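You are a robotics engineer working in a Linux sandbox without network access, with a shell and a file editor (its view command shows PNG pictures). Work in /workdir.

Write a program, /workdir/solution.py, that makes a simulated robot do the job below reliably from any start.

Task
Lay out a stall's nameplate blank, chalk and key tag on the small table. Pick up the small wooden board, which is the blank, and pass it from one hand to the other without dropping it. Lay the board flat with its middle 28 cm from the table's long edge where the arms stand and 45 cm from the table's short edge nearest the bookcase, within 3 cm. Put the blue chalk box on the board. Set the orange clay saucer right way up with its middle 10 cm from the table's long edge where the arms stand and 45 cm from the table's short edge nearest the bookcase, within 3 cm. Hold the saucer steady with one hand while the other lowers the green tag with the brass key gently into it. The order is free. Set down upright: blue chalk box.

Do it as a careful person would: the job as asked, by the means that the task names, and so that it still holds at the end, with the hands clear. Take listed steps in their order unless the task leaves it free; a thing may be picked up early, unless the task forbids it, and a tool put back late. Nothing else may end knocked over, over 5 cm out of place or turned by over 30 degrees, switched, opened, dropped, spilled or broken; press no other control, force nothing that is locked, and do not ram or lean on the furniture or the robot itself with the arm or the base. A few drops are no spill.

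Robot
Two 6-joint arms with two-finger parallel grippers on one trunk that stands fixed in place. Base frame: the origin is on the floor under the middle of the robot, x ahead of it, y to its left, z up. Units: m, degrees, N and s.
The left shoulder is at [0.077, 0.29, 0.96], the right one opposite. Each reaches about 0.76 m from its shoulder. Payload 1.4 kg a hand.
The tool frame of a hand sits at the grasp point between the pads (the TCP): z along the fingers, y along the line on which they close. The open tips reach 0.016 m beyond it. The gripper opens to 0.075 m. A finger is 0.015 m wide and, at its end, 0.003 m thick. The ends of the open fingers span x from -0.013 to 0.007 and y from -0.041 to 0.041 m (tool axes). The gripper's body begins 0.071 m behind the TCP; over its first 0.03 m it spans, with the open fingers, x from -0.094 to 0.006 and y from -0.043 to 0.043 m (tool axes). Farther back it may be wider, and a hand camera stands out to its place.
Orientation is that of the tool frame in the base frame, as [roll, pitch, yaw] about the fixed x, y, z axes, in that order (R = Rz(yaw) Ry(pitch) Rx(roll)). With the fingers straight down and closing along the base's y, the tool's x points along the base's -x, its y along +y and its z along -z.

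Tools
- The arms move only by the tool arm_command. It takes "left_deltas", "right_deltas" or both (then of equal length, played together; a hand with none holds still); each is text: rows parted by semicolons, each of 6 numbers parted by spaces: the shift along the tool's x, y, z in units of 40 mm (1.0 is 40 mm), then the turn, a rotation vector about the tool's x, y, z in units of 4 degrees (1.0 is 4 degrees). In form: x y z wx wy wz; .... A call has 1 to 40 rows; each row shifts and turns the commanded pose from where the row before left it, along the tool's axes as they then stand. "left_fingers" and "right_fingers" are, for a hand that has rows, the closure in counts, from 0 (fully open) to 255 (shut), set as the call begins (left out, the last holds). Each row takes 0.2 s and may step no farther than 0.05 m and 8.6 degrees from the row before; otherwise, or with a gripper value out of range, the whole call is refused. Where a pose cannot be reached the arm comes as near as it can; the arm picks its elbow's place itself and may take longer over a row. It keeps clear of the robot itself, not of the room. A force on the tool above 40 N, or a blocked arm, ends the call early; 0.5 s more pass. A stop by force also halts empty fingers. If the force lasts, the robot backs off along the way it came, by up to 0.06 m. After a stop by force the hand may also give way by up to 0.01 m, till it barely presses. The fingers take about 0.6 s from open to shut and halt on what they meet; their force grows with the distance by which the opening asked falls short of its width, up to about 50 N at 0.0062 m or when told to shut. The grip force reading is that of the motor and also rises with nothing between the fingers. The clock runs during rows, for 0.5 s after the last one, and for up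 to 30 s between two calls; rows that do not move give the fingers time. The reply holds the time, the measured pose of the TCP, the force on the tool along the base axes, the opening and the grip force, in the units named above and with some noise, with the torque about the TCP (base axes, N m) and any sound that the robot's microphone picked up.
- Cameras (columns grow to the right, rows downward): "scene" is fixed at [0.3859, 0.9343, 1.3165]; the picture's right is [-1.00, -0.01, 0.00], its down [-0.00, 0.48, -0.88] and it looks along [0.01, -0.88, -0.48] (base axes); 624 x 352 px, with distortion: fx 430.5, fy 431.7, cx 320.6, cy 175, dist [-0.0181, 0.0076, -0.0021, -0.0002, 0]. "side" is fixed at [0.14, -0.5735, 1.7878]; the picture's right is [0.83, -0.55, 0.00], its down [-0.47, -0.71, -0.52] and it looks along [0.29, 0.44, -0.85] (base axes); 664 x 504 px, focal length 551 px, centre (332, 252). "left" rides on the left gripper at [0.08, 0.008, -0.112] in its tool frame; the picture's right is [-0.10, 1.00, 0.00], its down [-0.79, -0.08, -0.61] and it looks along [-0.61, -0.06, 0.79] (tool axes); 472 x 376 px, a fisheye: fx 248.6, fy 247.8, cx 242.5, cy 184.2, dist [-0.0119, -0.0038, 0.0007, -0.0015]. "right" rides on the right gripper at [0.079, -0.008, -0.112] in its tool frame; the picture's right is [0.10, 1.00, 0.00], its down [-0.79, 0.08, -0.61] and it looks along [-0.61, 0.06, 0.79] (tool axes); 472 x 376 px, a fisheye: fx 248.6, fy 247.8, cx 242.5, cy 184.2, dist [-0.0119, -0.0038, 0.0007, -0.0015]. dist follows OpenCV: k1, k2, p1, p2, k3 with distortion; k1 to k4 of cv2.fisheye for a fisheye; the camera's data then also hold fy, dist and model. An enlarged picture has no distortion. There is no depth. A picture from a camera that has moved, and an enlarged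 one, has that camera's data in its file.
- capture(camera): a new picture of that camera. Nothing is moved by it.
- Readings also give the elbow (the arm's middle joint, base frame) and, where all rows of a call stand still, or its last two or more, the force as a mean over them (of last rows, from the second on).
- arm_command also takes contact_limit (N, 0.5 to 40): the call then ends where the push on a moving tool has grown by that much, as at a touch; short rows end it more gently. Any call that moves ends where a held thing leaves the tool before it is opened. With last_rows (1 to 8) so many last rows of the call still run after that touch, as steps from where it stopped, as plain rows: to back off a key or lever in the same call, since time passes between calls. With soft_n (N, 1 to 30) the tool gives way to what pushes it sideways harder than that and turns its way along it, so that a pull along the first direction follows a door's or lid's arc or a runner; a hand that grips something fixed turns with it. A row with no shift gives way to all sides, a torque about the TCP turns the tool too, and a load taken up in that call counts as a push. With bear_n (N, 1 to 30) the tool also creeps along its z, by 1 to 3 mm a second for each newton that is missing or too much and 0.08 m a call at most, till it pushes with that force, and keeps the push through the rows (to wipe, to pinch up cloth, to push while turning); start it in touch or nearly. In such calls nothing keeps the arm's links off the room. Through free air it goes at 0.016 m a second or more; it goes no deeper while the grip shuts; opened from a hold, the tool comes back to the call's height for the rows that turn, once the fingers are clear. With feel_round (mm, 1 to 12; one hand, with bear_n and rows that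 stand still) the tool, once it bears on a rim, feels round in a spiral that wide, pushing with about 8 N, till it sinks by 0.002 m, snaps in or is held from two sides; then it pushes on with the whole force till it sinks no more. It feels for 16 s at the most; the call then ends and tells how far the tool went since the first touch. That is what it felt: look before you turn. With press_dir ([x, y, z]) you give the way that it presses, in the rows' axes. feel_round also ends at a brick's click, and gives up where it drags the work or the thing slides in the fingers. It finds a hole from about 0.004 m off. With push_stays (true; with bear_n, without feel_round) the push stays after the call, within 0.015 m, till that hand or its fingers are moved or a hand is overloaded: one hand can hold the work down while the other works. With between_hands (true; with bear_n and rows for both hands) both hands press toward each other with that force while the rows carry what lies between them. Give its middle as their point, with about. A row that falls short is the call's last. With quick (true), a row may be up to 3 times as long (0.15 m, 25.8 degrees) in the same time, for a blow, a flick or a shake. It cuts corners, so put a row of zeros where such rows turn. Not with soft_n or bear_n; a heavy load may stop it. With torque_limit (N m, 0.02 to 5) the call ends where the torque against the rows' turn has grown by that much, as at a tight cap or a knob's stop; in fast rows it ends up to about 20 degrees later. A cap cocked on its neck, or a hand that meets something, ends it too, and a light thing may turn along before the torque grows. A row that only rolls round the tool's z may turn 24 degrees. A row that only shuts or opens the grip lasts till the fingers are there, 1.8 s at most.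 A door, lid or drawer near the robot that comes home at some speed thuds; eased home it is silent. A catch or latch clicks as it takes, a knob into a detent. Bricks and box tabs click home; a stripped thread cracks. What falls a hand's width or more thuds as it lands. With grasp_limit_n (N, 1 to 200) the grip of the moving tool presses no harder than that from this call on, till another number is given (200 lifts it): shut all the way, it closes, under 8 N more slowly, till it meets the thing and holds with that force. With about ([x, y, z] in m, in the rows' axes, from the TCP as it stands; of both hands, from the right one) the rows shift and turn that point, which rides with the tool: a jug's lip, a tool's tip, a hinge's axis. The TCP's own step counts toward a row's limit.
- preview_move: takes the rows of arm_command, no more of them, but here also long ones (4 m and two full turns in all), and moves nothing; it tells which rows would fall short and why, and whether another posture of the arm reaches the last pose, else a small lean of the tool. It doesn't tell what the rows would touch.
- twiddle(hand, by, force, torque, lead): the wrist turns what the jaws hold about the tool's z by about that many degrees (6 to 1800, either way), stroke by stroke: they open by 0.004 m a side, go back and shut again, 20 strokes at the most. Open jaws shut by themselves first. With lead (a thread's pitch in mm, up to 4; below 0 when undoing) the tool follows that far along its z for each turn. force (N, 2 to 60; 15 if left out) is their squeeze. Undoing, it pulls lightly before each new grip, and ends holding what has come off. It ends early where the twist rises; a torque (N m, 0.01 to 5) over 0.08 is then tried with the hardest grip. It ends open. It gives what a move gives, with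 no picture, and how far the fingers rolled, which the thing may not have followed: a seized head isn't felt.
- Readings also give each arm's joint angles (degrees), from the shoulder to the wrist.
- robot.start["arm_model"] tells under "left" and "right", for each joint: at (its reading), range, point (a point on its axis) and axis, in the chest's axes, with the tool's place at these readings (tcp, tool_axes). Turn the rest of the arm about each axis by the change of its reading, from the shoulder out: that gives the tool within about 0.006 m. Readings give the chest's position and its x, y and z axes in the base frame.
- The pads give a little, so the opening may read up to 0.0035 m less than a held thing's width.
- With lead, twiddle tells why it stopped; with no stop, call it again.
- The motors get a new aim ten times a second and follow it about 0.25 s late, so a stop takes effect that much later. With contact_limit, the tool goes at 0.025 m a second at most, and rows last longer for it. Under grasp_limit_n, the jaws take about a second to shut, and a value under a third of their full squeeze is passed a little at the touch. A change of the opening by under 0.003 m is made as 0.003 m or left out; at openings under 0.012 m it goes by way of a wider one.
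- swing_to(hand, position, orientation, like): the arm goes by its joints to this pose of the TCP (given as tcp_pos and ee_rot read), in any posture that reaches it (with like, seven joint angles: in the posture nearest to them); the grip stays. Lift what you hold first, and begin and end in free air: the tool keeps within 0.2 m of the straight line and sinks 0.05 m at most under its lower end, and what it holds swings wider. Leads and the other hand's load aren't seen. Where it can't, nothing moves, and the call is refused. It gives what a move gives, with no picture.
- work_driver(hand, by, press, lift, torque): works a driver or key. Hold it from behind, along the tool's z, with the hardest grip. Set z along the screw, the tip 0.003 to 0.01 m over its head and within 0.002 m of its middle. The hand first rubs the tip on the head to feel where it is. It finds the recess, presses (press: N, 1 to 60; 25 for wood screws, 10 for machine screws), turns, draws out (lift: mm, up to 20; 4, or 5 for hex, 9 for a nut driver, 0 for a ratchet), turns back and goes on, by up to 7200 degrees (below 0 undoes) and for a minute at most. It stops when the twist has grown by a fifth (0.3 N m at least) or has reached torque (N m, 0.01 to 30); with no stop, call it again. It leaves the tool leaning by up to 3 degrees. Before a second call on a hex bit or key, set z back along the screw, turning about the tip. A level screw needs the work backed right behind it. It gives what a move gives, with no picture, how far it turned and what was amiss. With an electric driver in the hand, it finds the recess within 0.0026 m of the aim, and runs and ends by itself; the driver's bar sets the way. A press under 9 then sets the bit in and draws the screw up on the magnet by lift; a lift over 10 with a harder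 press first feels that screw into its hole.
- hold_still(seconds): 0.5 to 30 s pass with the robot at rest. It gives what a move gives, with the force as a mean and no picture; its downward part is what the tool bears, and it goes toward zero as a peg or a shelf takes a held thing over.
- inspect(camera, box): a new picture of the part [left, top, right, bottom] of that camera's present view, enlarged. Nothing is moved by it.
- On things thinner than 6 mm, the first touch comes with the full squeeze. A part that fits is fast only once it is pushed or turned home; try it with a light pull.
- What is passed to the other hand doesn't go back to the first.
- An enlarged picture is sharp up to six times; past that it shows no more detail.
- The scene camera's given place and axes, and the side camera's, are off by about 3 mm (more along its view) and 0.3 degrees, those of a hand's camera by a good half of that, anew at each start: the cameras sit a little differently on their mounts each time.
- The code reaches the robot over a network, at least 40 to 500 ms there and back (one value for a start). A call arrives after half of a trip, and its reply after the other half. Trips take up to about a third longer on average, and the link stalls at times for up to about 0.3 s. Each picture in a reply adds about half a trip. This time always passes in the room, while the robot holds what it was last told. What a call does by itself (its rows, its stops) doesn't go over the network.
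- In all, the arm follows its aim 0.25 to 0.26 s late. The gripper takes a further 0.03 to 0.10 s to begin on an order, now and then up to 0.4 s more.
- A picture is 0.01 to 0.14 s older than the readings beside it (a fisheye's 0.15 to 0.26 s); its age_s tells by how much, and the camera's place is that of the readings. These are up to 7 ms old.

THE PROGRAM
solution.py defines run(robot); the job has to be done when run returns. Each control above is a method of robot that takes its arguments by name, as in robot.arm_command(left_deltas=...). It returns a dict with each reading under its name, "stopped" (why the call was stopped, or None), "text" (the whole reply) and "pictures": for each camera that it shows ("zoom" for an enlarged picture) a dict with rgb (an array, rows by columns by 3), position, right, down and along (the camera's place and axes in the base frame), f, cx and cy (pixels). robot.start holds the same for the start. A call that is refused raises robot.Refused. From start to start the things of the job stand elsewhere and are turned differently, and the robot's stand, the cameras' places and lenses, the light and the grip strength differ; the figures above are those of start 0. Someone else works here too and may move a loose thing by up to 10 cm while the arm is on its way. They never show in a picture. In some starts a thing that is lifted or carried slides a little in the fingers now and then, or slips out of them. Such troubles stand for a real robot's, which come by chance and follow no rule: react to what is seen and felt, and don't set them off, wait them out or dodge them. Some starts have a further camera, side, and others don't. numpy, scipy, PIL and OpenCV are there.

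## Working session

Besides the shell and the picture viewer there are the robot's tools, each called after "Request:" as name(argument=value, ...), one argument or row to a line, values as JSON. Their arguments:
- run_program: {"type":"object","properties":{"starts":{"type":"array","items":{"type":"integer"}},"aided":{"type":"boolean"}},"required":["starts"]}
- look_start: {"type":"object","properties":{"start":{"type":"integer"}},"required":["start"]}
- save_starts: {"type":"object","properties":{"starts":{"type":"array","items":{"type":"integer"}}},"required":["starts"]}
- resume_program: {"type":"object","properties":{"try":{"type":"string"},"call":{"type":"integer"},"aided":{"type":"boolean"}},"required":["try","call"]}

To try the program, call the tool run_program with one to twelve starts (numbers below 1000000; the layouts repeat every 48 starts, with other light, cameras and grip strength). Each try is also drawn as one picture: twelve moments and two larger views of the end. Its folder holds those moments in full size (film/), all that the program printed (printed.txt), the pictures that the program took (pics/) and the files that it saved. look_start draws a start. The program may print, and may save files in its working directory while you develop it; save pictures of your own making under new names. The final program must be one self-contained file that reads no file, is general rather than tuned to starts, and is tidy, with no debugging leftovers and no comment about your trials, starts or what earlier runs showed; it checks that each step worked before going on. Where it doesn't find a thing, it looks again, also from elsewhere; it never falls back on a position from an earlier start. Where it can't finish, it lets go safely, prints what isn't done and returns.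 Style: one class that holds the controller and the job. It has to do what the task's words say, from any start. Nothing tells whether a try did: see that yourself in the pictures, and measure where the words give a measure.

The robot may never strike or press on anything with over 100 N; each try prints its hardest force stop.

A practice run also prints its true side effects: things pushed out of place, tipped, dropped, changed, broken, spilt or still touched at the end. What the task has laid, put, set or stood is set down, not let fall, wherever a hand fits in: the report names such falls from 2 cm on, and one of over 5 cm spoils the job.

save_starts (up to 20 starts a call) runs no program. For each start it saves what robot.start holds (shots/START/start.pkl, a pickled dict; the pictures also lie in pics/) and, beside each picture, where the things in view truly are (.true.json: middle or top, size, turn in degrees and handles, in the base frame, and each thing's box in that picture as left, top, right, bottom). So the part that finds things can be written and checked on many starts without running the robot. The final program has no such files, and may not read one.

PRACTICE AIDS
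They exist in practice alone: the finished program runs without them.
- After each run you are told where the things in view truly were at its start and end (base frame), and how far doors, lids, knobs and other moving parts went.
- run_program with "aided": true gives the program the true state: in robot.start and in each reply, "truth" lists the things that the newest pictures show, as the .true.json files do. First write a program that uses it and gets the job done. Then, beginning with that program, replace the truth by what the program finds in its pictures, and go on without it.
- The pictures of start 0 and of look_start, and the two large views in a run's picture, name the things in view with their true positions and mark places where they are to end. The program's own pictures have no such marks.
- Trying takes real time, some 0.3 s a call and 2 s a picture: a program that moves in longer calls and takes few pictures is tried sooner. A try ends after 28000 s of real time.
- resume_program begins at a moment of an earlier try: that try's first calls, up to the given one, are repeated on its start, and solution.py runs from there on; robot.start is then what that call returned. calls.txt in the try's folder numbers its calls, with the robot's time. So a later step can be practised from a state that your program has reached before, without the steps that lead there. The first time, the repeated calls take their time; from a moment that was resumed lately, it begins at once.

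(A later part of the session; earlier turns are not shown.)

Request:
run_program(
  starts=[2186,2190,2191,2193,2194,2195,2199,2202,2204,2206,2207,2222],
  aided=false,
)

```text
start 2186: the program ran to its end; ended at 375 s after 207 calls; force stops 0; side effects: none; picture: runs/029_start2186/film.png
truly, at the start (base frame, m): small wooden board middle [0.391, -0.11, 0.84], turned -180.0 degrees; side table top top [0.52, 0.05, 0.74], turned 90.0 degrees; blue chalk box middle [0.304, 0.01, 0.758], turned -99.0 degrees; clay saucer middle [0.436, 0.31, 0.754], turned 4.0 degrees; green key fob middle [0.266, 0.16, 0.748], turned 168.0 degrees; brass key middle [0.321, 0.162, 0.742], turned to 1.1 degrees (shut -125.0, open 45.0); key ring middle [0.303, 0.152, 0.743], turned to 1.9 degrees (shut -100.0, open 100.0); mug middle [0.391, -0.128, 0.787], turned -90.0 degrees
truly, at the end (base frame, m): small wooden board middle [0.49, 0.053, 0.745], turned 90.0 degrees; side table top top [0.52, 0.05, 0.74], turned 90.0 degrees; blue chalk box middle [0.491, 0.051, 0.769], turned -90.0 degrees; clay saucer middle [0.319, 0.049, 0.754], turned -50.0 degrees; green key fob middle [0.303, 0.048, 0.753], turned -135.0 degrees; mug middle [0.391, -0.128, 0.787], turned -90.0 degrees; key ring middle [0.331, 0.075, 0.748], turned to 2.0 degrees (shut -100.0, open 100.0); brass key middle [0.347, 0.063, 0.747], turned to -125.0 degrees (shut -125.0, open 45.0)
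truly, parts that move: brass key turns from -125 (shut) to 45 (open) degrees: 1.1 at the start, -125 to 45 on the way, -125 at the end; key ring turns from -100 (shut) to 100 (open) degrees: 1.9 at the start, -100 to 2.1 on the way, 2 at the end
Setback: the tag slipped out of the left hand

start 2190: the program ran to its end; ended at 289 s after 160 calls; force stops 0; side effects: none; picture: runs/029_start2190/film.png
truly, at the start (base frame, m): small wooden board middle [0.622, -0.16, 0.84], turned -180.0 degrees; side table top top [0.57, 0.0, 0.74], turned 90.0 degrees; blue chalk box middle [0.435, -0.135, 0.758], turned -33.0 degrees; clay saucer middle [0.603, 0.244, 0.754], turned -3.0 degrees; green key fob middle [0.441, 0.114, 0.748], turned 109.0 degrees; key ring middle [0.454, 0.078, 0.743], turned to 1.9 degrees (shut -100.0, open 100.0); brass key middle [0.472, 0.068, 0.742], turned to 1.1 degrees (shut -125.0, open 45.0)
truly, at the end (base frame, m): small wooden board middle [0.54, -0.001, 0.745], turned 76.0 degrees; side table top top [0.57, 0.0, 0.74], turned 90.0 degrees; blue chalk box middle [0.542, 0.0, 0.769], turned 61.0 degrees; clay saucer middle [0.364, -0.002, 0.754], turned -45.0 degrees; green key fob middle [0.377, 0.009, 0.753], turned 94.0 degrees; brass key middle [0.36, -0.034, 0.747], turned to -123.0 degrees (shut -125.0, open 45.0)
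truly, parts that move: key ring turns from -100 (shut) to 100 (open) degrees: 1.9 at the start, -100 to 2 on the way, 2 at the end; brass key turns from -125 (shut) to 45 (open) degrees: 1.1 at the start, -123 to 1.1 on the way, -123 at the end

start 2191: the program ran to its end; ended at 307 s after 179 calls; force stops 0; side effects: none; picture: runs/029_start2191/film.png
truly, at the start (base frame, m): small wooden board middle [0.574, -0.21, 0.84], turned -180.0 degrees; side table top top [0.52, -0.05, 0.74], turned 90.0 degrees; blue chalk box middle [0.372, -0.273, 0.758], turned 14.0 degrees; clay saucer middle [0.701, 0.152, 0.754], turned 104.0 degrees; green key fob middle [0.473, 0.098, 0.748], turned 130.0 degrees; brass key middle [0.518, 0.066, 0.742], turned to 1.1 degrees (shut -125.0, open 45.0)
truly, at the end (base frame, m): small wooden board middle [0.487, -0.056, 0.745], turned 75.0 degrees; side table top top [0.52, -0.05, 0.74], turned 90.0 degrees; blue chalk box middle [0.487, -0.056, 0.769], turned 90.0 degrees; clay saucer middle [0.316, -0.057, 0.754], turned -9.0 degrees; green key fob middle [0.331, -0.056, 0.753], turned 59.0 degrees; key ring middle [0.312, -0.089, 0.748], turned to 2.0 degrees (shut -100.0, open 100.0); brass key middle [0.293, -0.08, 0.747], turned to -125.0 degrees (shut -125.0, open 45.0); mug middle [0.574, -0.228, 0.787], turned -90.0 degrees
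truly, parts that move: brass key turns from -125 (shut) to 45 (open) degrees: 1.1 at the start, -125 to 1.5 on the way, -125 at the end; key ring turns from -100 (shut) to 100 (open) degrees: 1.9 at the start, -100 to 2.5 on the way, 2 at the end

start 2193: the program ran to its end; ended at 241 s after 158 calls; force stops 0; side effects: none; picture: runs/029_start2193/film.png
truly, at the start (base frame, m): small wooden board middle [0.631, -0.16, 0.84], turned -180.0 degrees; side table top top [0.57, 0.0, 0.74], turned 90.0 degrees; blue chalk box middle [0.366, -0.25, 0.758], turned -109.0 degrees; clay saucer middle [0.703, 0.18, 0.754], turned -103.0 degrees; green key fob middle [0.587, 0.161, 0.748], turned 89.0 degrees; brass key middle [0.6, 0.107, 0.742], turned to 1.1 degrees (shut -125.0, open 45.0)
truly, at the end (base frame, m): small wooden board middle [0.537, -0.005, 0.745], turned 165.0 degrees; side table top top [0.57, 0.0, 0.74], turned 90.0 degrees; blue chalk box middle [0.536, -0.002, 0.769], turned 180.0 degrees; clay saucer middle [0.366, 0.0, 0.754], turned 162.0 degrees; green key fob middle [0.376, 0.012, 0.753], turned 91.0 degrees; brass key middle [0.357, -0.029, 0.747], turned to -125.0 degrees (shut -125.0, open 45.0)
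truly, parts that move: brass key turns from -125 (shut) to 45 (open) degrees: 1.1 at the start, -125 to 1.6 on the way, -125 at the end; key ring turns from -100 (shut) to 100 (open) degrees: 1.9 at the start, -100 to 2 on the way, 2 at the end

start 2194: the program ran to its end; ended at 272 s after 154 calls; force stops 0; side effects: none; picture: runs/029_start2194/film.png
truly, at the start (base frame, m): small wooden board middle [0.602, -0.11, 0.84], turned -180.0 degrees; side table top top [0.62, 0.05, 0.74], turned 90.0 degrees; blue chalk box middle [0.386, -0.058, 0.758], turned 79.0 degrees; clay saucer middle [0.569, 0.245, 0.754], turned -91.0 degrees; green key fob middle [0.38, 0.187, 0.748], turned 12.0 degrees; brass key middle [0.331, 0.162, 0.742], turned to 1.1 degrees (shut -125.0, open 45.0); key ring middle [0.343, 0.179, 0.743], turned to 1.9 degrees (shut -100.0, open 100.0)
truly, at the end (base frame, m): small wooden board middle [0.587, 0.041, 0.745], turned 90.0 degrees; side table top top [0.62, 0.05, 0.74], turned 90.0 degrees; blue chalk box middle [0.588, 0.041, 0.769], turned 119.0 degrees; clay saucer middle [0.413, 0.049, 0.754], turned -133.0 degrees; green key fob middle [0.427, 0.055, 0.753], turned 76.0 degrees
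truly, parts that move: brass key turns from -125 (shut) to 45 (open) degrees: 1.1 at the start, -125 to 1.2 on the way, -125 at the end; key ring turns from -100 (shut) to 100 (open) degrees: 1.9 at the start, -100 to 2 on the way, 2 at the end

start 2195: the program ran to its end; ended at 277 s after 156 calls; force stops 0; side effects: none; picture: runs/029_start2195/film.png
truly, at the start (base frame, m): small wooden board middle [0.588, -0.16, 0.84], turned -180.0 degrees; side table top top [0.62, 0.0, 0.74], turned 90.0 degrees; blue chalk box middle [0.354, -0.178, 0.758], turned 110.0 degrees; clay saucer middle [0.561, 0.228, 0.754], turned -2.0 degrees; green key fob middle [0.431, 0.207, 0.748], turned -11.0 degrees; brass key middle [0.376, 0.203, 0.742], turned to 1.1 degrees (shut -125.0, open 45.0); key ring middle [0.393, 0.214, 0.743], turned to 1.9 degrees (shut -100.0, open 100.0)
truly, at the end (base frame, m): small wooden board middle [0.586, 0.001, 0.745], turned 90.0 degrees; side table top top [0.62, 0.0, 0.74], turned 90.0 degrees; blue chalk box middle [0.588, 0.001, 0.769], turned 120.0 degrees; clay saucer middle [0.414, 0.0, 0.754], turned -49.0 degrees; green key fob middle [0.428, 0.007, 0.753], turned 67.0 degrees; mug middle [0.588, -0.178, 0.787], turned -90.0 degrees
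truly, parts that move: brass key turns from -125 (shut) to 45 (open) degrees: 1.1 at the start, -125 to 2.1 on the way, -125 at the end; key ring turns from -100 (shut) to 100 (open) degrees: 1.9 at the start, -100 to 4.6 on the way, 2 at the end

start 2199: the program ran to its end; ended at 276 s after 161 calls; force stops 0; side effects: none; picture: runs/029_start2199/film.png
truly, at the start (base frame, m): small wooden board middle [0.653, -0.16, 0.84], turned -180.0 degrees; side table top top [0.57, 0.0, 0.74], turned 90.0 degrees; blue chalk box middle [0.355, -0.174, 0.758], turned -47.0 degrees; clay saucer middle [0.641, 0.147, 0.754], turned -93.0 degrees; green key fob middle [0.432, 0.191, 0.748], turned -69.0 degrees; brass key middle [0.4, 0.236, 0.742], turned to 1.1 degrees (shut -125.0, open 45.0); key ring middle [0.419, 0.227, 0.743], turned to 1.9 degrees (shut -100.0, open 100.0)
truly, at the end (base frame, m): small wooden board middle [0.536, 0.002, 0.745], turned 60.0 degrees; side table top top [0.57, 0.0, 0.74], turned 90.0 degrees; blue chalk box middle [0.535, 0.001, 0.769], turned 46.0 degrees; clay saucer middle [0.362, -0.004, 0.754], turned -169.0 degrees; green key fob middle [0.377, 0.005, 0.753], turned 61.0 degrees
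truly, parts that move: brass key turns from -125 (shut) to 45 (open) degrees: 1.1 at the start, -125 to 1.4 on the way, -125 at the end; key ring turns from -100 (shut) to 100 (open) degrees: 1.9 at the start, -100 to 2 on the way, 2 at the end

start 2202: the program ran to its end; ended at 249 s after 161 calls; force stops 0; side effects: none; picture: runs/029_start2202/film.png
truly, at the start (base frame, m): small wooden board middle [0.597, -0.16, 0.84], turned -180.0 degrees; side table top top [0.62, 0.0, 0.74], turned 90.0 degrees; blue chalk box middle [0.367, -0.027, 0.758], turned -111.0 degrees; clay saucer middle [0.621, 0.227, 0.754], turned -11.0 degrees; green key fob middle [0.492, 0.287, 0.748], turned -148.0 degrees; key ring middle [0.525, 0.307, 0.743], turned to 1.9 degrees (shut -100.0, open 100.0); brass key middle [0.53, 0.327, 0.742], turned to 1.1 degrees (shut -125.0, open 45.0)
truly, at the end (base frame, m): small wooden board middle [0.586, -0.016, 0.745], turned 35.0 degrees; side table top top [0.62, 0.0, 0.74], turned 90.0 degrees; blue chalk box middle [0.588, -0.018, 0.769], turned -145.0 degrees; clay saucer middle [0.409, -0.011, 0.754], turned -71.0 degrees; green key fob middle [0.419, 0.001, 0.753], turned 88.0 degrees; brass key middle [0.398, -0.039, 0.747], turned to -125.0 degrees (shut -125.0, open 45.0)
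truly, parts that move: key ring turns from -100 (shut) to 100 (open) degrees: 1.9 at the start, -100 to 4.6 on the way, 2 at the end; brass key turns from -125 (shut) to 45 (open) degrees: 1.1 at the start, -125 to 1.7 on the way, -125 at the end

start 2204: the program ran to its end; ended at 440 s after 223 calls; force stops 0; side effects: none; picture: runs/029_start2204/film.png
truly, at the start (base frame, m): small wooden board middle [0.6, -0.16, 0.84], turned -180.0 degrees; side table top top [0.62, 0.0, 0.74], turned 90.0 degrees; blue chalk box middle [0.472, -0.182, 0.758], turned -116.0 degrees; clay saucer middle [0.656, 0.264, 0.754], turned 78.0 degrees; green key fob middle [0.436, 0.134, 0.748], turned -8.0 degrees; brass key middle [0.381, 0.128, 0.742], turned to 1.1 degrees (shut -125.0, open 45.0)
truly, at the end (base frame, m): small wooden board middle [0.587, -0.003, 0.745], turned 91.0 degrees; side table top top [0.62, 0.0, 0.74], turned 90.0 degrees; blue chalk box middle [0.59, -0.002, 0.769], turned -119.0 degrees; clay saucer middle [0.408, 0.0, 0.754], turned 3.0 degrees; green key fob middle [0.419, 0.009, 0.753], turned 75.0 degrees
truly, parts that move: brass key turns from -125 (shut) to 45 (open) degrees: 1.1 at the start, -125 to 2.6 on the way, -125 at the end; key ring turns from -100 (shut) to 100 (open) degrees: 1.9 at the start, -100 to 2.2 on the way, 2 at the end
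Setback: the saucer is not where it was

start 2206: the program ran to its end; ended at 285 s after 164 calls; force stops 0; side effects: none; picture: runs/029_start2206/film.png
truly, at the start (base frame, m): small wooden board middle [0.516, -0.11, 0.84], turned -180.0 degrees; side table top top [0.62, 0.05, 0.74], turned 90.0 degrees; blue chalk box middle [0.385, -0.052, 0.758], turned 36.0 degrees; clay saucer middle [0.525, 0.281, 0.754], turned -97.0 degrees; green key fob middle [0.398, 0.242, 0.748], turned 69.0 degrees; key ring middle [0.385, 0.206, 0.743], turned to 1.9 degrees (shut -100.0, open 100.0); brass key middle [0.392, 0.187, 0.742], turned to 1.1 degrees (shut -125.0, open 45.0); mug middle [0.516, -0.128, 0.787], turned -90.0 degrees
truly, at the end (base frame, m): small wooden board middle [0.593, 0.049, 0.745], turned 104.0 degrees; side table top top [0.62, 0.05, 0.74], turned 90.0 degrees; blue chalk box middle [0.596, 0.049, 0.769], turned -61.0 degrees; clay saucer middle [0.415, 0.047, 0.754], turned -131.0 degrees; green key fob middle [0.428, 0.054, 0.753], turned 76.0 degrees; mug middle [0.516, -0.128, 0.787], turned -90.0 degrees
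truly, parts that move: key ring turns from -100 (shut) to 100 (open) degrees: 1.9 at the start, -100 to 2 on the way, 2 at the end; brass key turns from -125 (shut) to 45 (open) degrees: 1.1 at the start, -125 to 1.1 on the way, -125 at the end
Setback: the saucer is not where it was

start 2207: the program ran to its end; ended at 294 s after 166 calls; force stops 0; side effects: none; picture: runs/029_start2207/film.png
truly, at the start (base frame, m): small wooden board middle [0.569, -0.11, 0.84], turned -180.0 degrees; side table top top [0.57, 0.05, 0.74], turned 90.0 degrees; blue chalk box middle [0.331, -0.193, 0.758], turned -173.0 degrees; clay saucer middle [0.666, 0.27, 0.754], turned -108.0 degrees; green key fob middle [0.393, 0.332, 0.748], turned 79.0 degrees; brass key middle [0.396, 0.277, 0.742], turned to 1.1 degrees (shut -125.0, open 45.0); key ring middle [0.386, 0.294, 0.743], turned to 1.9 degrees (shut -100.0, open 100.0); mug middle [0.569, -0.128, 0.787], turned -90.0 degrees
truly, at the end (base frame, m): small wooden board middle [0.539, 0.052, 0.745], turned 90.0 degrees; side table top top [0.57, 0.05, 0.74], turned 90.0 degrees; blue chalk box middle [0.518, 0.025, 0.769], turned -120.0 degrees; clay saucer middle [0.358, 0.049, 0.754], turned 146.0 degrees; green key fob middle [0.371, 0.055, 0.753], turned 78.0 degrees
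truly, parts that move: brass key turns from -125 (shut) to 45 (open) degrees: 1.1 at the start, -125 to 2.5 on the way, -125 at the end; key ring turns from -100 (shut) to 100 (open) degrees: 1.9 at the start, -100 to 2 on the way, 2 at the end

start 2222: the program ran to its end; ended at 279 s after 175 calls; force stops 0; side effects: none; picture: runs/029_start2222/film.png
truly, at the start (base frame, m): small wooden board middle [0.61, -0.11, 0.84], turned -180.0 degrees; side table top top [0.57, 0.05, 0.74], turned 90.0 degrees; blue chalk box middle [0.336, 0.007, 0.758], turned -126.0 degrees; clay saucer middle [0.71, 0.242, 0.754], turned -103.0 degrees; green key fob middle [0.442, 0.173, 0.748], turned 164.0 degrees; key ring middle [0.479, 0.162, 0.743], turned to 1.9 degrees (shut -100.0, open 100.0); brass key middle [0.497, 0.171, 0.742], turned to 1.1 degrees (shut -125.0, open 45.0)
truly, at the end (base frame, m): small wooden board middle [0.542, 0.049, 0.745], turned -164.0 degrees; side table top top [0.57, 0.05, 0.74], turned 90.0 degrees; blue chalk box middle [0.54, 0.048, 0.769], turned 1.0 degrees; clay saucer middle [0.361, 0.049, 0.754], turned -102.0 degrees; green key fob middle [0.373, 0.059, 0.753], turned 92.0 degrees
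truly, parts that move: key ring turns from -100 (shut) to 100 (open) degrees: 1.9 at the start, -100 to 2 on the way, 2 at the end; brass key turns from -125 (shut) to 45 (open) degrees: 1.1 at the start, -123.3 to 1.7 on the way, -123.3 at the end
Setback: the saucer is not where it was
```

View /workdir/runs/029_start2186/film.png

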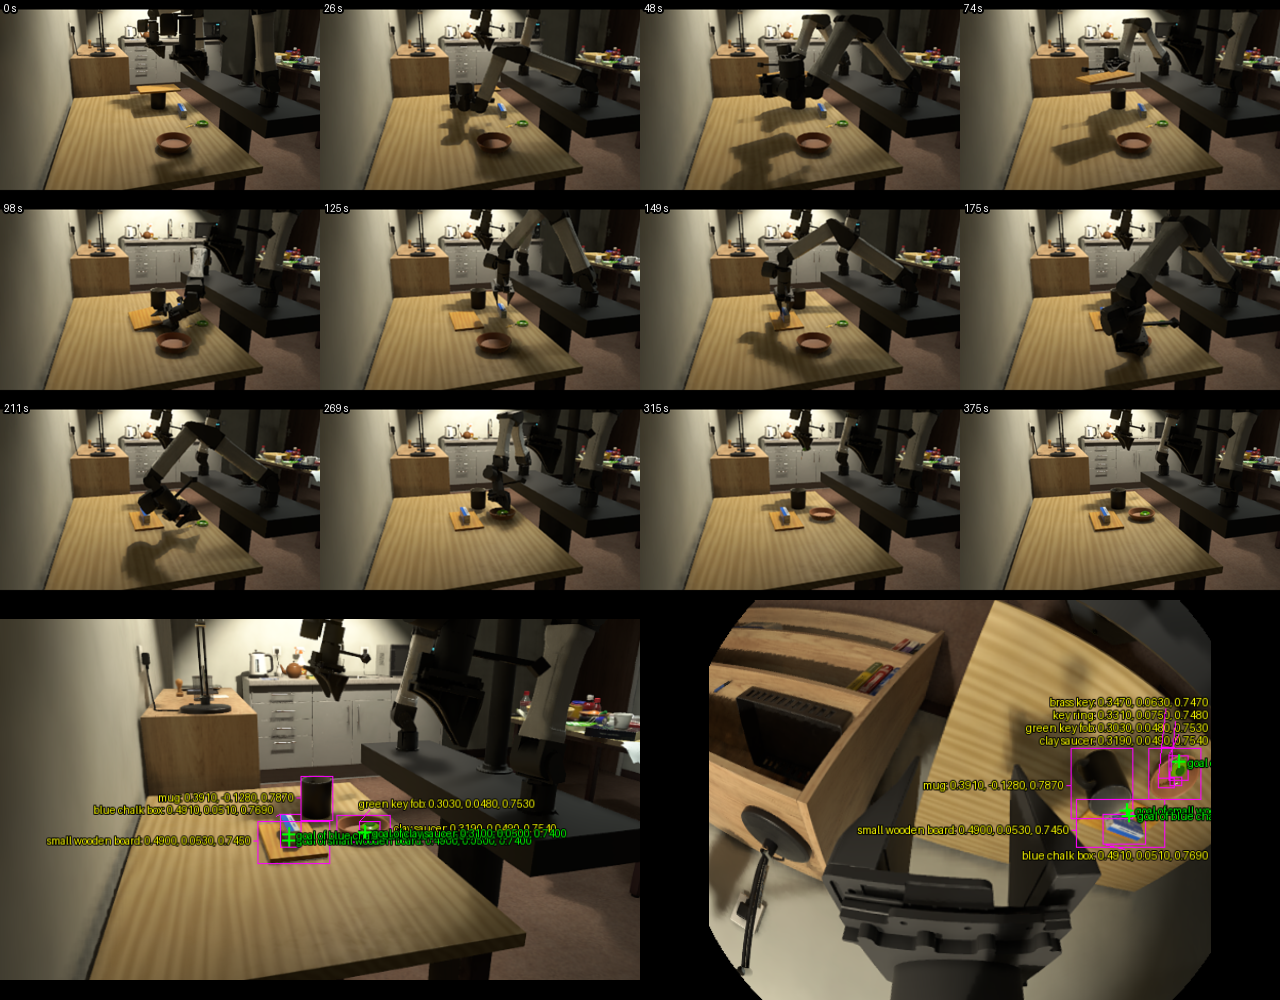

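View /workdir/runs/029_start2204/film.png

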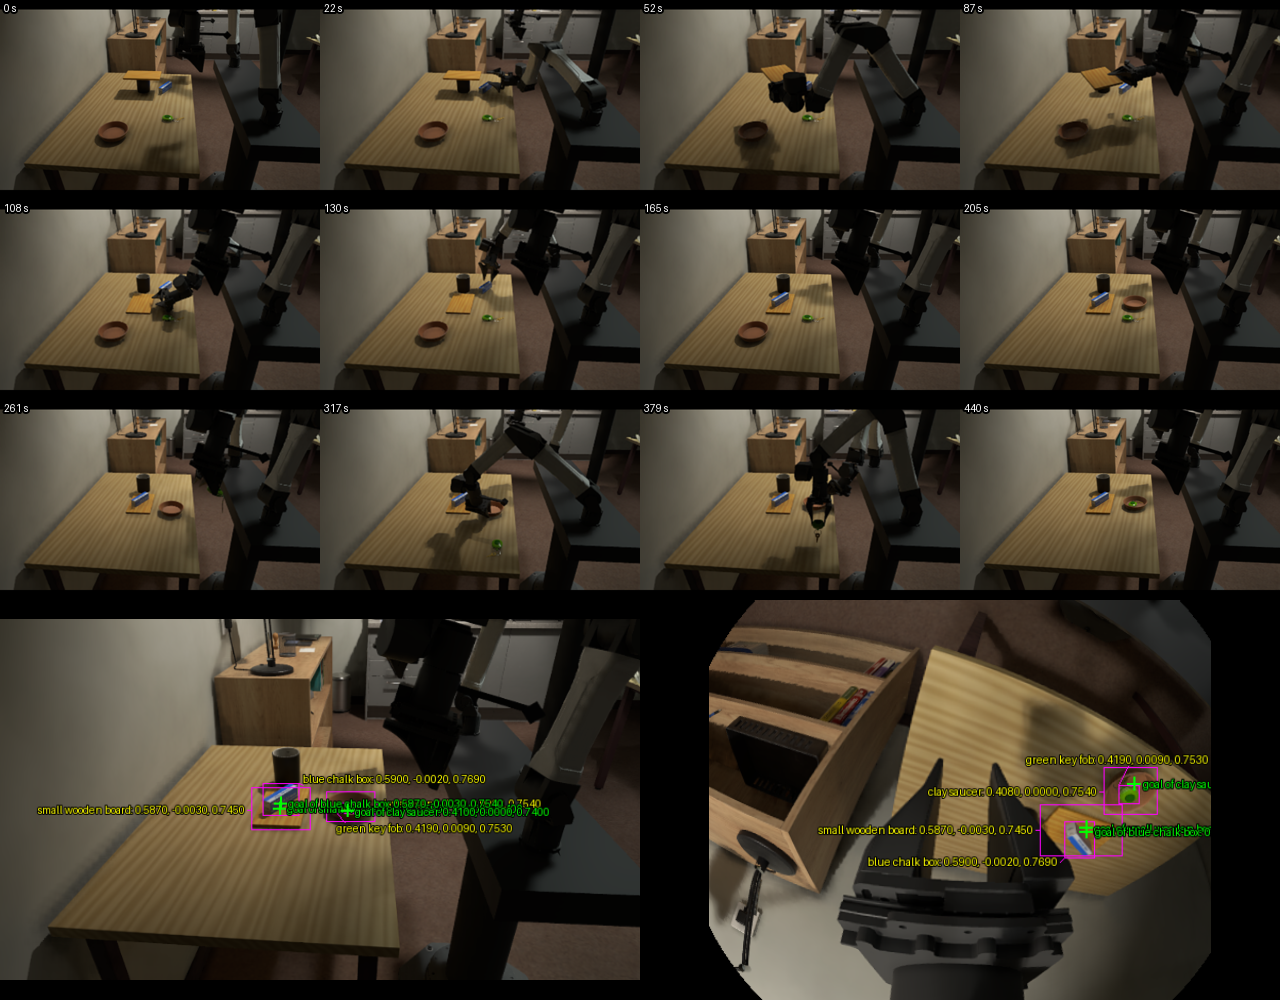

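View /workdir/runs/029_start2202/film.png

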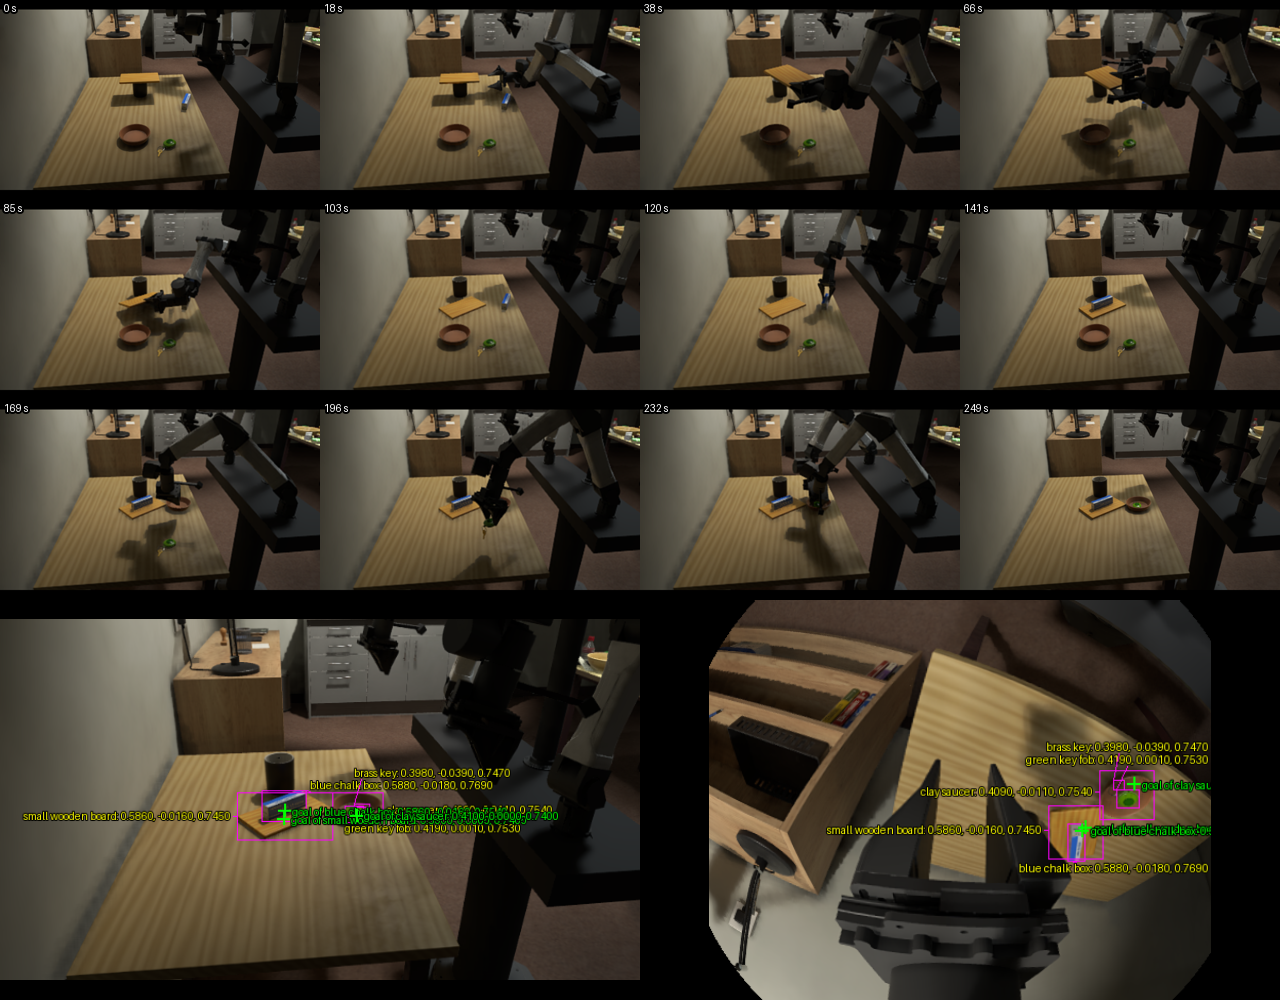

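Request:
run_program(
  starts=[2211,2212,2216,2217,2223,2227,2229,2235,2240,2244,2249,2251],
  aided=false,
)

```text
start 2211: the program ran to its end; ended at 234 s after 169 calls; force stops 0; side effects: none; picture: runs/030_start2211/film.png
truly, at the start (base frame, m): small wooden board middle [0.509, -0.21, 0.84], turned -180.0 degrees; side table top top [0.52, -0.05, 0.74], turned 90.0 degrees; blue chalk box middle [0.334, -0.313, 0.758], turned 10.0 degrees; clay saucer middle [0.543, 0.151, 0.754], turned 16.0 degrees; green key fob middle [0.413, 0.153, 0.748], turned 127.0 degrees; key ring middle [0.436, 0.122, 0.743], turned to 1.9 degrees (shut -100.0, open 100.0); brass key middle [0.456, 0.118, 0.742], turned to 1.1 degrees (shut -125.0, open 45.0); mug middle [0.509, -0.228, 0.787], turned -90.0 degrees
truly, at the end (base frame, m): small wooden board middle [0.493, -0.049, 0.745], turned 90.0 degrees; side table top top [0.52, -0.05, 0.74], turned 90.0 degrees; blue chalk box middle [0.494, -0.047, 0.769], turned -75.0 degrees; clay saucer middle [0.312, -0.053, 0.754], turned -32.0 degrees; green key fob middle [0.327, -0.05, 0.753], turned 59.0 degrees; mug middle [0.509, -0.228, 0.787], turned -90.0 degrees; key ring middle [0.307, -0.083, 0.748], turned to 2.0 degrees (shut -100.0, open 100.0); brass key middle [0.288, -0.075, 0.747], turned to -125.0 degrees (shut -125.0, open 45.0)
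truly, parts that move: key ring turns from -100 (shut) to 100 (open) degrees: 1.9 at the start, -100 to 2 on the way, 2 at the end; brass key turns from -125 (shut) to 45 (open) degrees: 1.1 at the start, -125 to 1.1 on the way, -125 at the end
Setback: the tag is not where it was

start 2212: the program ran to its end; ended at 262 s after 174 calls; force stops 0; side effects: none; picture: runs/030_start2212/film.png
truly, at the start (base frame, m): small wooden board middle [0.613, -0.21, 0.84], turned -180.0 degrees; side table top top [0.52, -0.05, 0.74], turned 90.0 degrees; blue chalk box middle [0.434, -0.301, 0.758], turned -167.0 degrees; clay saucer middle [0.584, 0.16, 0.754], turned 96.0 degrees; green key fob middle [0.405, 0.052, 0.748], turned -179.0 degrees; key ring middle [0.443, 0.053, 0.743], turned to 1.9 degrees (shut -100.0, open 100.0); brass key middle [0.458, 0.068, 0.742], turned to 1.1 degrees (shut -125.0, open 45.0); mug middle [0.613, -0.228, 0.787], turned -90.0 degrees
truly, at the end (base frame, m): small wooden board middle [0.484, -0.052, 0.745], turned 178.0 degrees; side table top top [0.52, -0.05, 0.74], turned 90.0 degrees; blue chalk box middle [0.487, -0.051, 0.769], turned 178.0 degrees; clay saucer middle [0.31, -0.054, 0.754], turned 65.0 degrees; green key fob middle [0.317, -0.038, 0.753], turned 107.0 degrees; brass key middle [0.311, -0.085, 0.747], turned to -118.7 degrees (shut -125.0, open 45.0); key ring middle [0.329, -0.074, 0.748], turned to 2.0 degrees (shut -100.0, open 100.0); mug middle [0.613, -0.228, 0.787], turned -90.0 degrees
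truly, parts that move: key ring turns from -100 (shut) to 100 (open) degrees: 1.9 at the start, -100 to 2 on the way, 2 at the end; brass key turns from -125 (shut) to 45 (open) degrees: 1.1 at the start, -118.7 to 25.6 on the way, -118.7 at the end
Setback: the tag is not where it was

start 2216: the program ran to its end; ended at 265 s after 162 calls; force stops 0; side effects: none; picture: runs/030_start2216/film.png
truly, at the start (base frame, m): small wooden board middle [0.542, -0.11, 0.84], turned -180.0 degrees; side table top top [0.52, 0.05, 0.74], turned 90.0 degrees; blue chalk box middle [0.314, 0.009, 0.758], turned 151.0 degrees; clay saucer middle [0.621, 0.233, 0.754], turned 80.0 degrees; green key fob middle [0.408, 0.243, 0.748], turned 143.0 degrees; key ring middle [0.438, 0.22, 0.743], turned to 1.9 degrees (shut -100.0, open 100.0); brass key middle [0.459, 0.222, 0.742], turned to 1.1 degrees (shut -125.0, open 45.0); mug middle [0.542, -0.128, 0.787], turned -90.0 degrees
truly, at the end (base frame, m): small wooden board middle [0.498, 0.05, 0.745], turned 104.0 degrees; side table top top [0.52, 0.05, 0.74], turned 90.0 degrees; blue chalk box middle [0.501, 0.049, 0.769], turned -105.0 degrees; clay saucer middle [0.313, 0.043, 0.754], turned -10.0 degrees; green key fob middle [0.325, 0.058, 0.753], turned 92.0 degrees; mug middle [0.542, -0.128, 0.787], turned -90.0 degrees
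truly, parts that move: key ring turns from -100 (shut) to 100 (open) degrees: 1.9 at the start, -100 to 3.1 on the way, 2 at the end; brass key turns from -125 (shut) to 45 (open) degrees: 1.1 at the start, -119.9 to 2.1 on the way, -119.9 at the end

start 2217: the program ran to its end; ended at 241 s after 165 calls; force stops 0; side effects: none; picture: runs/030_start2217/film.png
truly, at the start (base frame, m): small wooden board middle [0.629, 0.332, 0.84], turned -135.0 degrees; side table top top [0.438, 0.368, 0.74], turned 135.0 degrees; blue chalk box middle [0.421, 0.137, 0.758], turned -54.0 degrees; clay saucer middle [0.525, 0.519, 0.754], turned 151.0 degrees; green key fob middle [0.232, 0.341, 0.748], turned 54.0 degrees; key ring middle [0.209, 0.31, 0.743], turned to 1.9 degrees (shut -100.0, open 100.0); brass key middle [0.211, 0.29, 0.742], turned to 1.1 degrees (shut -125.0, open 45.0); mug middle [0.641, 0.319, 0.787], turned -45.0 degrees
truly, at the end (base frame, m): small wooden board middle [0.417, 0.345, 0.745], turned -134.0 degrees; side table top top [0.438, 0.368, 0.74], turned 135.0 degrees; blue chalk box middle [0.416, 0.346, 0.769], turned 46.0 degrees; clay saucer middle [0.292, 0.216, 0.754], turned -41.0 degrees; green key fob middle [0.188, 0.275, 0.748], turned 69.0 degrees; key ring middle [0.174, 0.24, 0.743], turned to 2.0 degrees (shut -100.0, open 100.0); brass key middle [0.188, 0.224, 0.742], turned to 21.3 degrees (shut -125.0, open 45.0); mug middle [0.641, 0.319, 0.787], turned -45.0 degrees
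truly, parts that move: key ring turns from -100 (shut) to 100 (open) degrees: 1.9 at the start, 1.9 to 2 on the way, 2 at the end; brass key turns from -125 (shut) to 45 (open) degrees: 1.1 at the start, 1.1 to 21.3 on the way, 21.3 at the end
Setback: the tag is not where it was
Setback: found no way to move the tag
Setback: found no way to move the tag
Setback: found no way to move the tag
Setback: found no way to move the tag
Setback: found no way to move the tag
Setback: found no way to move the tag
Not done: the tag is not lowered into the saucer

start 2223: the program ran to its end; ended at 388 s after 192 calls; force stops 0; side effects: none; picture: runs/030_start2223/film.png
truly, at the start (base frame, m): small wooden board middle [0.627, 0.33, 0.84], turned -135.0 degrees; side table top top [0.438, 0.368, 0.74], turned 135.0 degrees; blue chalk box middle [0.516, 0.255, 0.758], turned -125.0 degrees; clay saucer middle [0.51, 0.556, 0.754], turned 121.0 degrees; green key fob middle [0.306, 0.402, 0.748], turned 178.0 degrees; key ring middle [0.344, 0.401, 0.743], turned to 1.9 degrees (shut -100.0, open 100.0); brass key middle [0.36, 0.414, 0.742], turned to 1.1 degrees (shut -125.0, open 45.0); mug middle [0.64, 0.318, 0.787], turned -45.0 degrees
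truly, at the end (base frame, m): small wooden board middle [0.419, 0.344, 0.745], turned 150.0 degrees; side table top top [0.438, 0.368, 0.74], turned 135.0 degrees; blue chalk box middle [0.419, 0.344, 0.769], turned 150.0 degrees; clay saucer middle [0.289, 0.219, 0.754], turned 1.0 degrees; green key fob middle [0.304, 0.218, 0.753], turned 44.0 degrees; brass key middle [0.26, 0.204, 0.747], turned to -125.0 degrees (shut -125.0, open 45.0); key ring middle [0.276, 0.191, 0.748], turned to 2.0 degrees (shut -100.0, open 100.0); mug middle [0.64, 0.318, 0.787], turned -45.0 degrees
truly, parts that move: key ring turns from -100 (shut) to 100 (open) degrees: 1.9 at the start, -100 to 2 on the way, 2 at the end; brass key turns from -125 (shut) to 45 (open) degrees: 1.1 at the start, -125.1 to 1.6 on the way, -125 at the end

start 2227: the program ran to its end; ended at 253 s after 160 calls; force stops 0; side effects: none; picture: runs/030_start2227/film.png
truly, at the start (base frame, m): small wooden board middle [0.53, -0.11, 0.84], turned -180.0 degrees; side table top top [0.52, 0.05, 0.74], turned 90.0 degrees; blue chalk box middle [0.451, -0.124, 0.758], turned -95.0 degrees; clay saucer middle [0.515, 0.226, 0.754], turned 0.0 degrees; green key fob middle [0.402, 0.289, 0.748], turned 44.0 degrees; key ring middle [0.375, 0.262, 0.743], turned to 1.9 degrees (shut -100.0, open 100.0); brass key middle [0.373, 0.241, 0.742], turned to 1.1 degrees (shut -125.0, open 45.0); mug middle [0.53, -0.128, 0.787], turned -90.0 degrees
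truly, at the end (base frame, m): small wooden board middle [0.487, 0.051, 0.745], turned 91.0 degrees; side table top top [0.52, 0.05, 0.74], turned 90.0 degrees; blue chalk box middle [0.488, 0.02, 0.769], turned 151.0 degrees; clay saucer middle [0.313, 0.05, 0.754], turned -46.0 degrees; green key fob middle [0.326, 0.057, 0.753], turned 74.0 degrees; mug middle [0.53, -0.128, 0.787], turned -90.0 degrees; brass key middle [0.296, 0.023, 0.747], turned to -125.0 degrees (shut -125.0, open 45.0)
truly, parts that move: key ring turns from -100 (shut) to 100 (open) degrees: 1.9 at the start, -100 to 2 on the way, 2 at the end; brass key turns from -125 (shut) to 45 (open) degrees: 1.1 at the start, -125 to 1.2 on the way, -125 at the end

start 2229: the program ran to its end; ended at 284 s after 159 calls; force stops 0; side effects: none; picture: runs/030_start2229/film.png
truly, at the start (base frame, m): small wooden board middle [0.641, -0.16, 0.84], turned -180.0 degrees; side table top top [0.57, 0.0, 0.74], turned 90.0 degrees; blue chalk box middle [0.382, -0.163, 0.758], turned -168.0 degrees; clay saucer middle [0.564, 0.243, 0.754], turned -90.0 degrees; green key fob middle [0.439, 0.141, 0.748], turned -34.0 degrees; brass key middle [0.387, 0.16, 0.742], turned to 1.1 degrees (shut -125.0, open 45.0); key ring middle [0.407, 0.163, 0.743], turned to 1.9 degrees (shut -100.0, open 100.0)
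truly, at the end (base frame, m): small wooden board middle [0.539, -0.002, 0.745], turned 91.0 degrees; side table top top [0.57, 0.0, 0.74], turned 90.0 degrees; blue chalk box middle [0.541, 0.003, 0.769], turned -118.0 degrees; clay saucer middle [0.363, 0.003, 0.754], turned -144.0 degrees; green key fob middle [0.378, 0.0, 0.753], turned 30.0 degrees
truly, parts that move: brass key turns from -125 (shut) to 45 (open) degrees: 1.1 at the start, -125 to 1.5 on the way, -125 at the end; key ring turns from -100 (shut) to 100 (open) degrees: 1.9 at the start, -100 to 2.3 on the way, 2 at the end

start 2235: the program ran to its end; ended at 291 s after 181 calls; force stops 0; side effects: none; picture: runs/030_start2235/film.png
truly, at the start (base frame, m): small wooden board middle [0.54, -0.16, 0.84], turned -180.0 degrees; side table top top [0.57, 0.0, 0.74], turned 90.0 degrees; blue chalk box middle [0.349, -0.235, 0.758], turned -20.0 degrees; clay saucer middle [0.472, 0.249, 0.754], turned -94.0 degrees; green key fob middle [0.501, 0.103, 0.748], turned 175.0 degrees; key ring middle [0.539, 0.1, 0.743], turned to 1.9 degrees (shut -100.0, open 100.0); brass key middle [0.556, 0.112, 0.742], turned to 1.1 degrees (shut -125.0, open 45.0); mug middle [0.54, -0.178, 0.787], turned -90.0 degrees
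truly, at the end (base frame, m): small wooden board middle [0.543, 0.001, 0.745], turned 90.0 degrees; side table top top [0.57, 0.0, 0.74], turned 90.0 degrees; blue chalk box middle [0.544, 0.004, 0.769], turned 46.0 degrees; clay saucer middle [0.355, -0.002, 0.754], turned -141.0 degrees; green key fob middle [0.367, 0.01, 0.753], turned 74.0 degrees; mug middle [0.54, -0.178, 0.787], turned -90.0 degrees
truly, parts that move: key ring turns from -100 (shut) to 100 (open) degrees: 1.9 at the start, -100 to 3.7 on the way, 2 at the end; brass key turns from -125 (shut) to 45 (open) degrees: 1.1 at the start, -125 to 1.5 on the way, -125 at the end

start 2240: the program ran to its end; ended at 308 s after 175 calls; force stops 0; side effects: none; picture: runs/030_start2240/film.png
truly, at the start (base frame, m): small wooden board middle [0.593, -0.16, 0.84], turned -180.0 degrees; side table top top [0.52, 0.0, 0.74], turned 90.0 degrees; blue chalk box middle [0.353, -0.122, 0.758], turned -94.0 degrees; clay saucer middle [0.701, 0.055, 0.754], turned -102.0 degrees; green key fob middle [0.503, 0.15, 0.748], turned -55.0 degrees; brass key middle [0.461, 0.186, 0.742], turned to 1.1 degrees (shut -125.0, open 45.0); key ring middle [0.481, 0.181, 0.743], turned to 1.9 degrees (shut -100.0, open 100.0)
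truly, at the end (base frame, m): small wooden board middle [0.488, -0.006, 0.745], turned 89.0 degrees; side table top top [0.52, 0.0, 0.74], turned 90.0 degrees; blue chalk box middle [0.487, -0.002, 0.769], turned -106.0 degrees; clay saucer middle [0.311, -0.003, 0.754], turned 177.0 degrees; green key fob middle [0.299, -0.012, 0.753], turned -91.0 degrees; key ring middle [0.299, 0.027, 0.748], turned to 2.0 degrees (shut -100.0, open 100.0); brass key middle [0.32, 0.029, 0.747], turned to -125.0 degrees (shut -125.0, open 45.0)
truly, parts that move: brass key turns from -125 (shut) to 45 (open) degrees: 1.1 at the start, -125 to 1.5 on the way, -125 at the end; key ring turns from -100 (shut) to 100 (open) degrees: 1.9 at the start, -100 to 2 on the way, 2 at the end

start 2244: the program ran to its end; ended at 270 s after 156 calls; force stops 0; side effects: none; picture: runs/030_start2244/film.png
truly, at the start (base frame, m): small wooden board middle [0.5, -0.116, 0.84], turned -180.0 degrees; side table top top [0.57, 0.0, 0.74], turned 90.0 degrees; blue chalk box middle [0.361, -0.145, 0.758], turned 73.0 degrees; clay saucer middle [0.555, 0.182, 0.754], turned -102.0 degrees; green key fob middle [0.326, 0.168, 0.748], turned -23.0 degrees; key ring middle [0.291, 0.183, 0.743], turned to 1.9 degrees (shut -100.0, open 100.0); brass key middle [0.271, 0.176, 0.742], turned to 1.1 degrees (shut -125.0, open 45.0); mug middle [0.5, -0.134, 0.787], turned -90.0 degrees
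truly, at the end (base frame, m): small wooden board middle [0.538, -0.003, 0.745], turned -180.0 degrees; side table top top [0.57, 0.0, 0.74], turned 90.0 degrees; blue chalk box middle [0.539, -0.004, 0.769], turned 164.0 degrees; clay saucer middle [0.364, -0.005, 0.754], turned -134.0 degrees; green key fob middle [0.378, -0.002, 0.753], turned 61.0 degrees; mug middle [0.5, -0.134, 0.787], turned -90.0 degrees
truly, parts that move: key ring turns from -100 (shut) to 100 (open) degrees: 1.9 at the start, -100 to 2 on the way, 2 at the end; brass key turns from -125 (shut) to 45 (open) degrees: 1.1 at the start, -125 to 2.3 on the way, -125 at the end

start 2249: the program ran to its end; ended at 309 s after 162 calls; force stops 0; side effects: none; picture: runs/030_start2249/film.png
truly, at the start (base frame, m): small wooden board middle [0.693, -0.16, 0.84], turned -180.0 degrees; side table top top [0.57, 0.0, 0.74], turned 90.0 degrees; blue chalk box middle [0.572, -0.249, 0.758], turned 38.0 degrees; clay saucer middle [0.74, 0.198, 0.754], turned -94.0 degrees; green key fob middle [0.624, 0.2, 0.748], turned 75.0 degrees; brass key middle [0.623, 0.145, 0.742], turned to 1.1 degrees (shut -125.0, open 45.0)
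truly, at the end (base frame, m): small wooden board middle [0.536, -0.002, 0.745], turned 90.0 degrees; side table top top [0.57, 0.0, 0.74], turned 90.0 degrees; blue chalk box middle [0.536, 0.003, 0.769], turned 76.0 degrees; clay saucer middle [0.362, -0.012, 0.754], turned -151.0 degrees; green key fob middle [0.351, -0.022, 0.753], turned -104.0 degrees
truly, parts that move: brass key turns from -125 (shut) to 45 (open) degrees: 1.1 at the start, -125 to 4 on the way, -125 at the end; key ring turns from -100 (shut) to 100 (open) degrees: 1.9 at the start, -100 to 2 on the way, 2 at the end
Setback: the saucer is not where it was

start 2251: the program ran to its end; ended at 333 s after 169 calls; force stops 0; side effects: none; picture: runs/030_start2251/film.png
truly, at the start (base frame, m): small wooden board middle [0.391, -0.16, 0.84], turned -180.0 degrees; side table top top [0.52, 0.0, 0.74], turned 90.0 degrees; blue chalk box middle [0.282, -0.208, 0.758], turned 171.0 degrees; clay saucer middle [0.457, 0.188, 0.754], turned -175.0 degrees; green key fob middle [0.305, 0.239, 0.748], turned -71.0 degrees; key ring middle [0.292, 0.275, 0.743], turned to 1.9 degrees (shut -100.0, open 100.0); brass key middle [0.274, 0.285, 0.742], turned to 1.1 degrees (shut -125.0, open 45.0); mug middle [0.391, -0.178, 0.787], turned -90.0 degrees
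truly, at the end (base frame, m): small wooden board middle [0.499, 0.001, 0.745], turned 89.0 degrees; side table top top [0.52, 0.0, 0.74], turned 90.0 degrees; blue chalk box middle [0.503, 0.0, 0.769], turned -75.0 degrees; clay saucer middle [0.314, -0.001, 0.754], turned 134.0 degrees; green key fob middle [0.329, -0.002, 0.753], turned 31.0 degrees; mug middle [0.391, -0.178, 0.787], turned -90.0 degrees; key ring middle [0.296, -0.022, 0.748], turned to 2.0 degrees (shut -100.0, open 100.0)
truly, parts that move: key ring turns from -100 (shut) to 100 (open) degrees: 1.9 at the start, -100 to 2 on the way, 2 at the end; brass key turns from -125 (shut) to 45 (open) degrees: 1.1 at the start, -125 to 3.6 on the way, -125 at the end
Setback: the right arm was stopped: too near the robot itself
```

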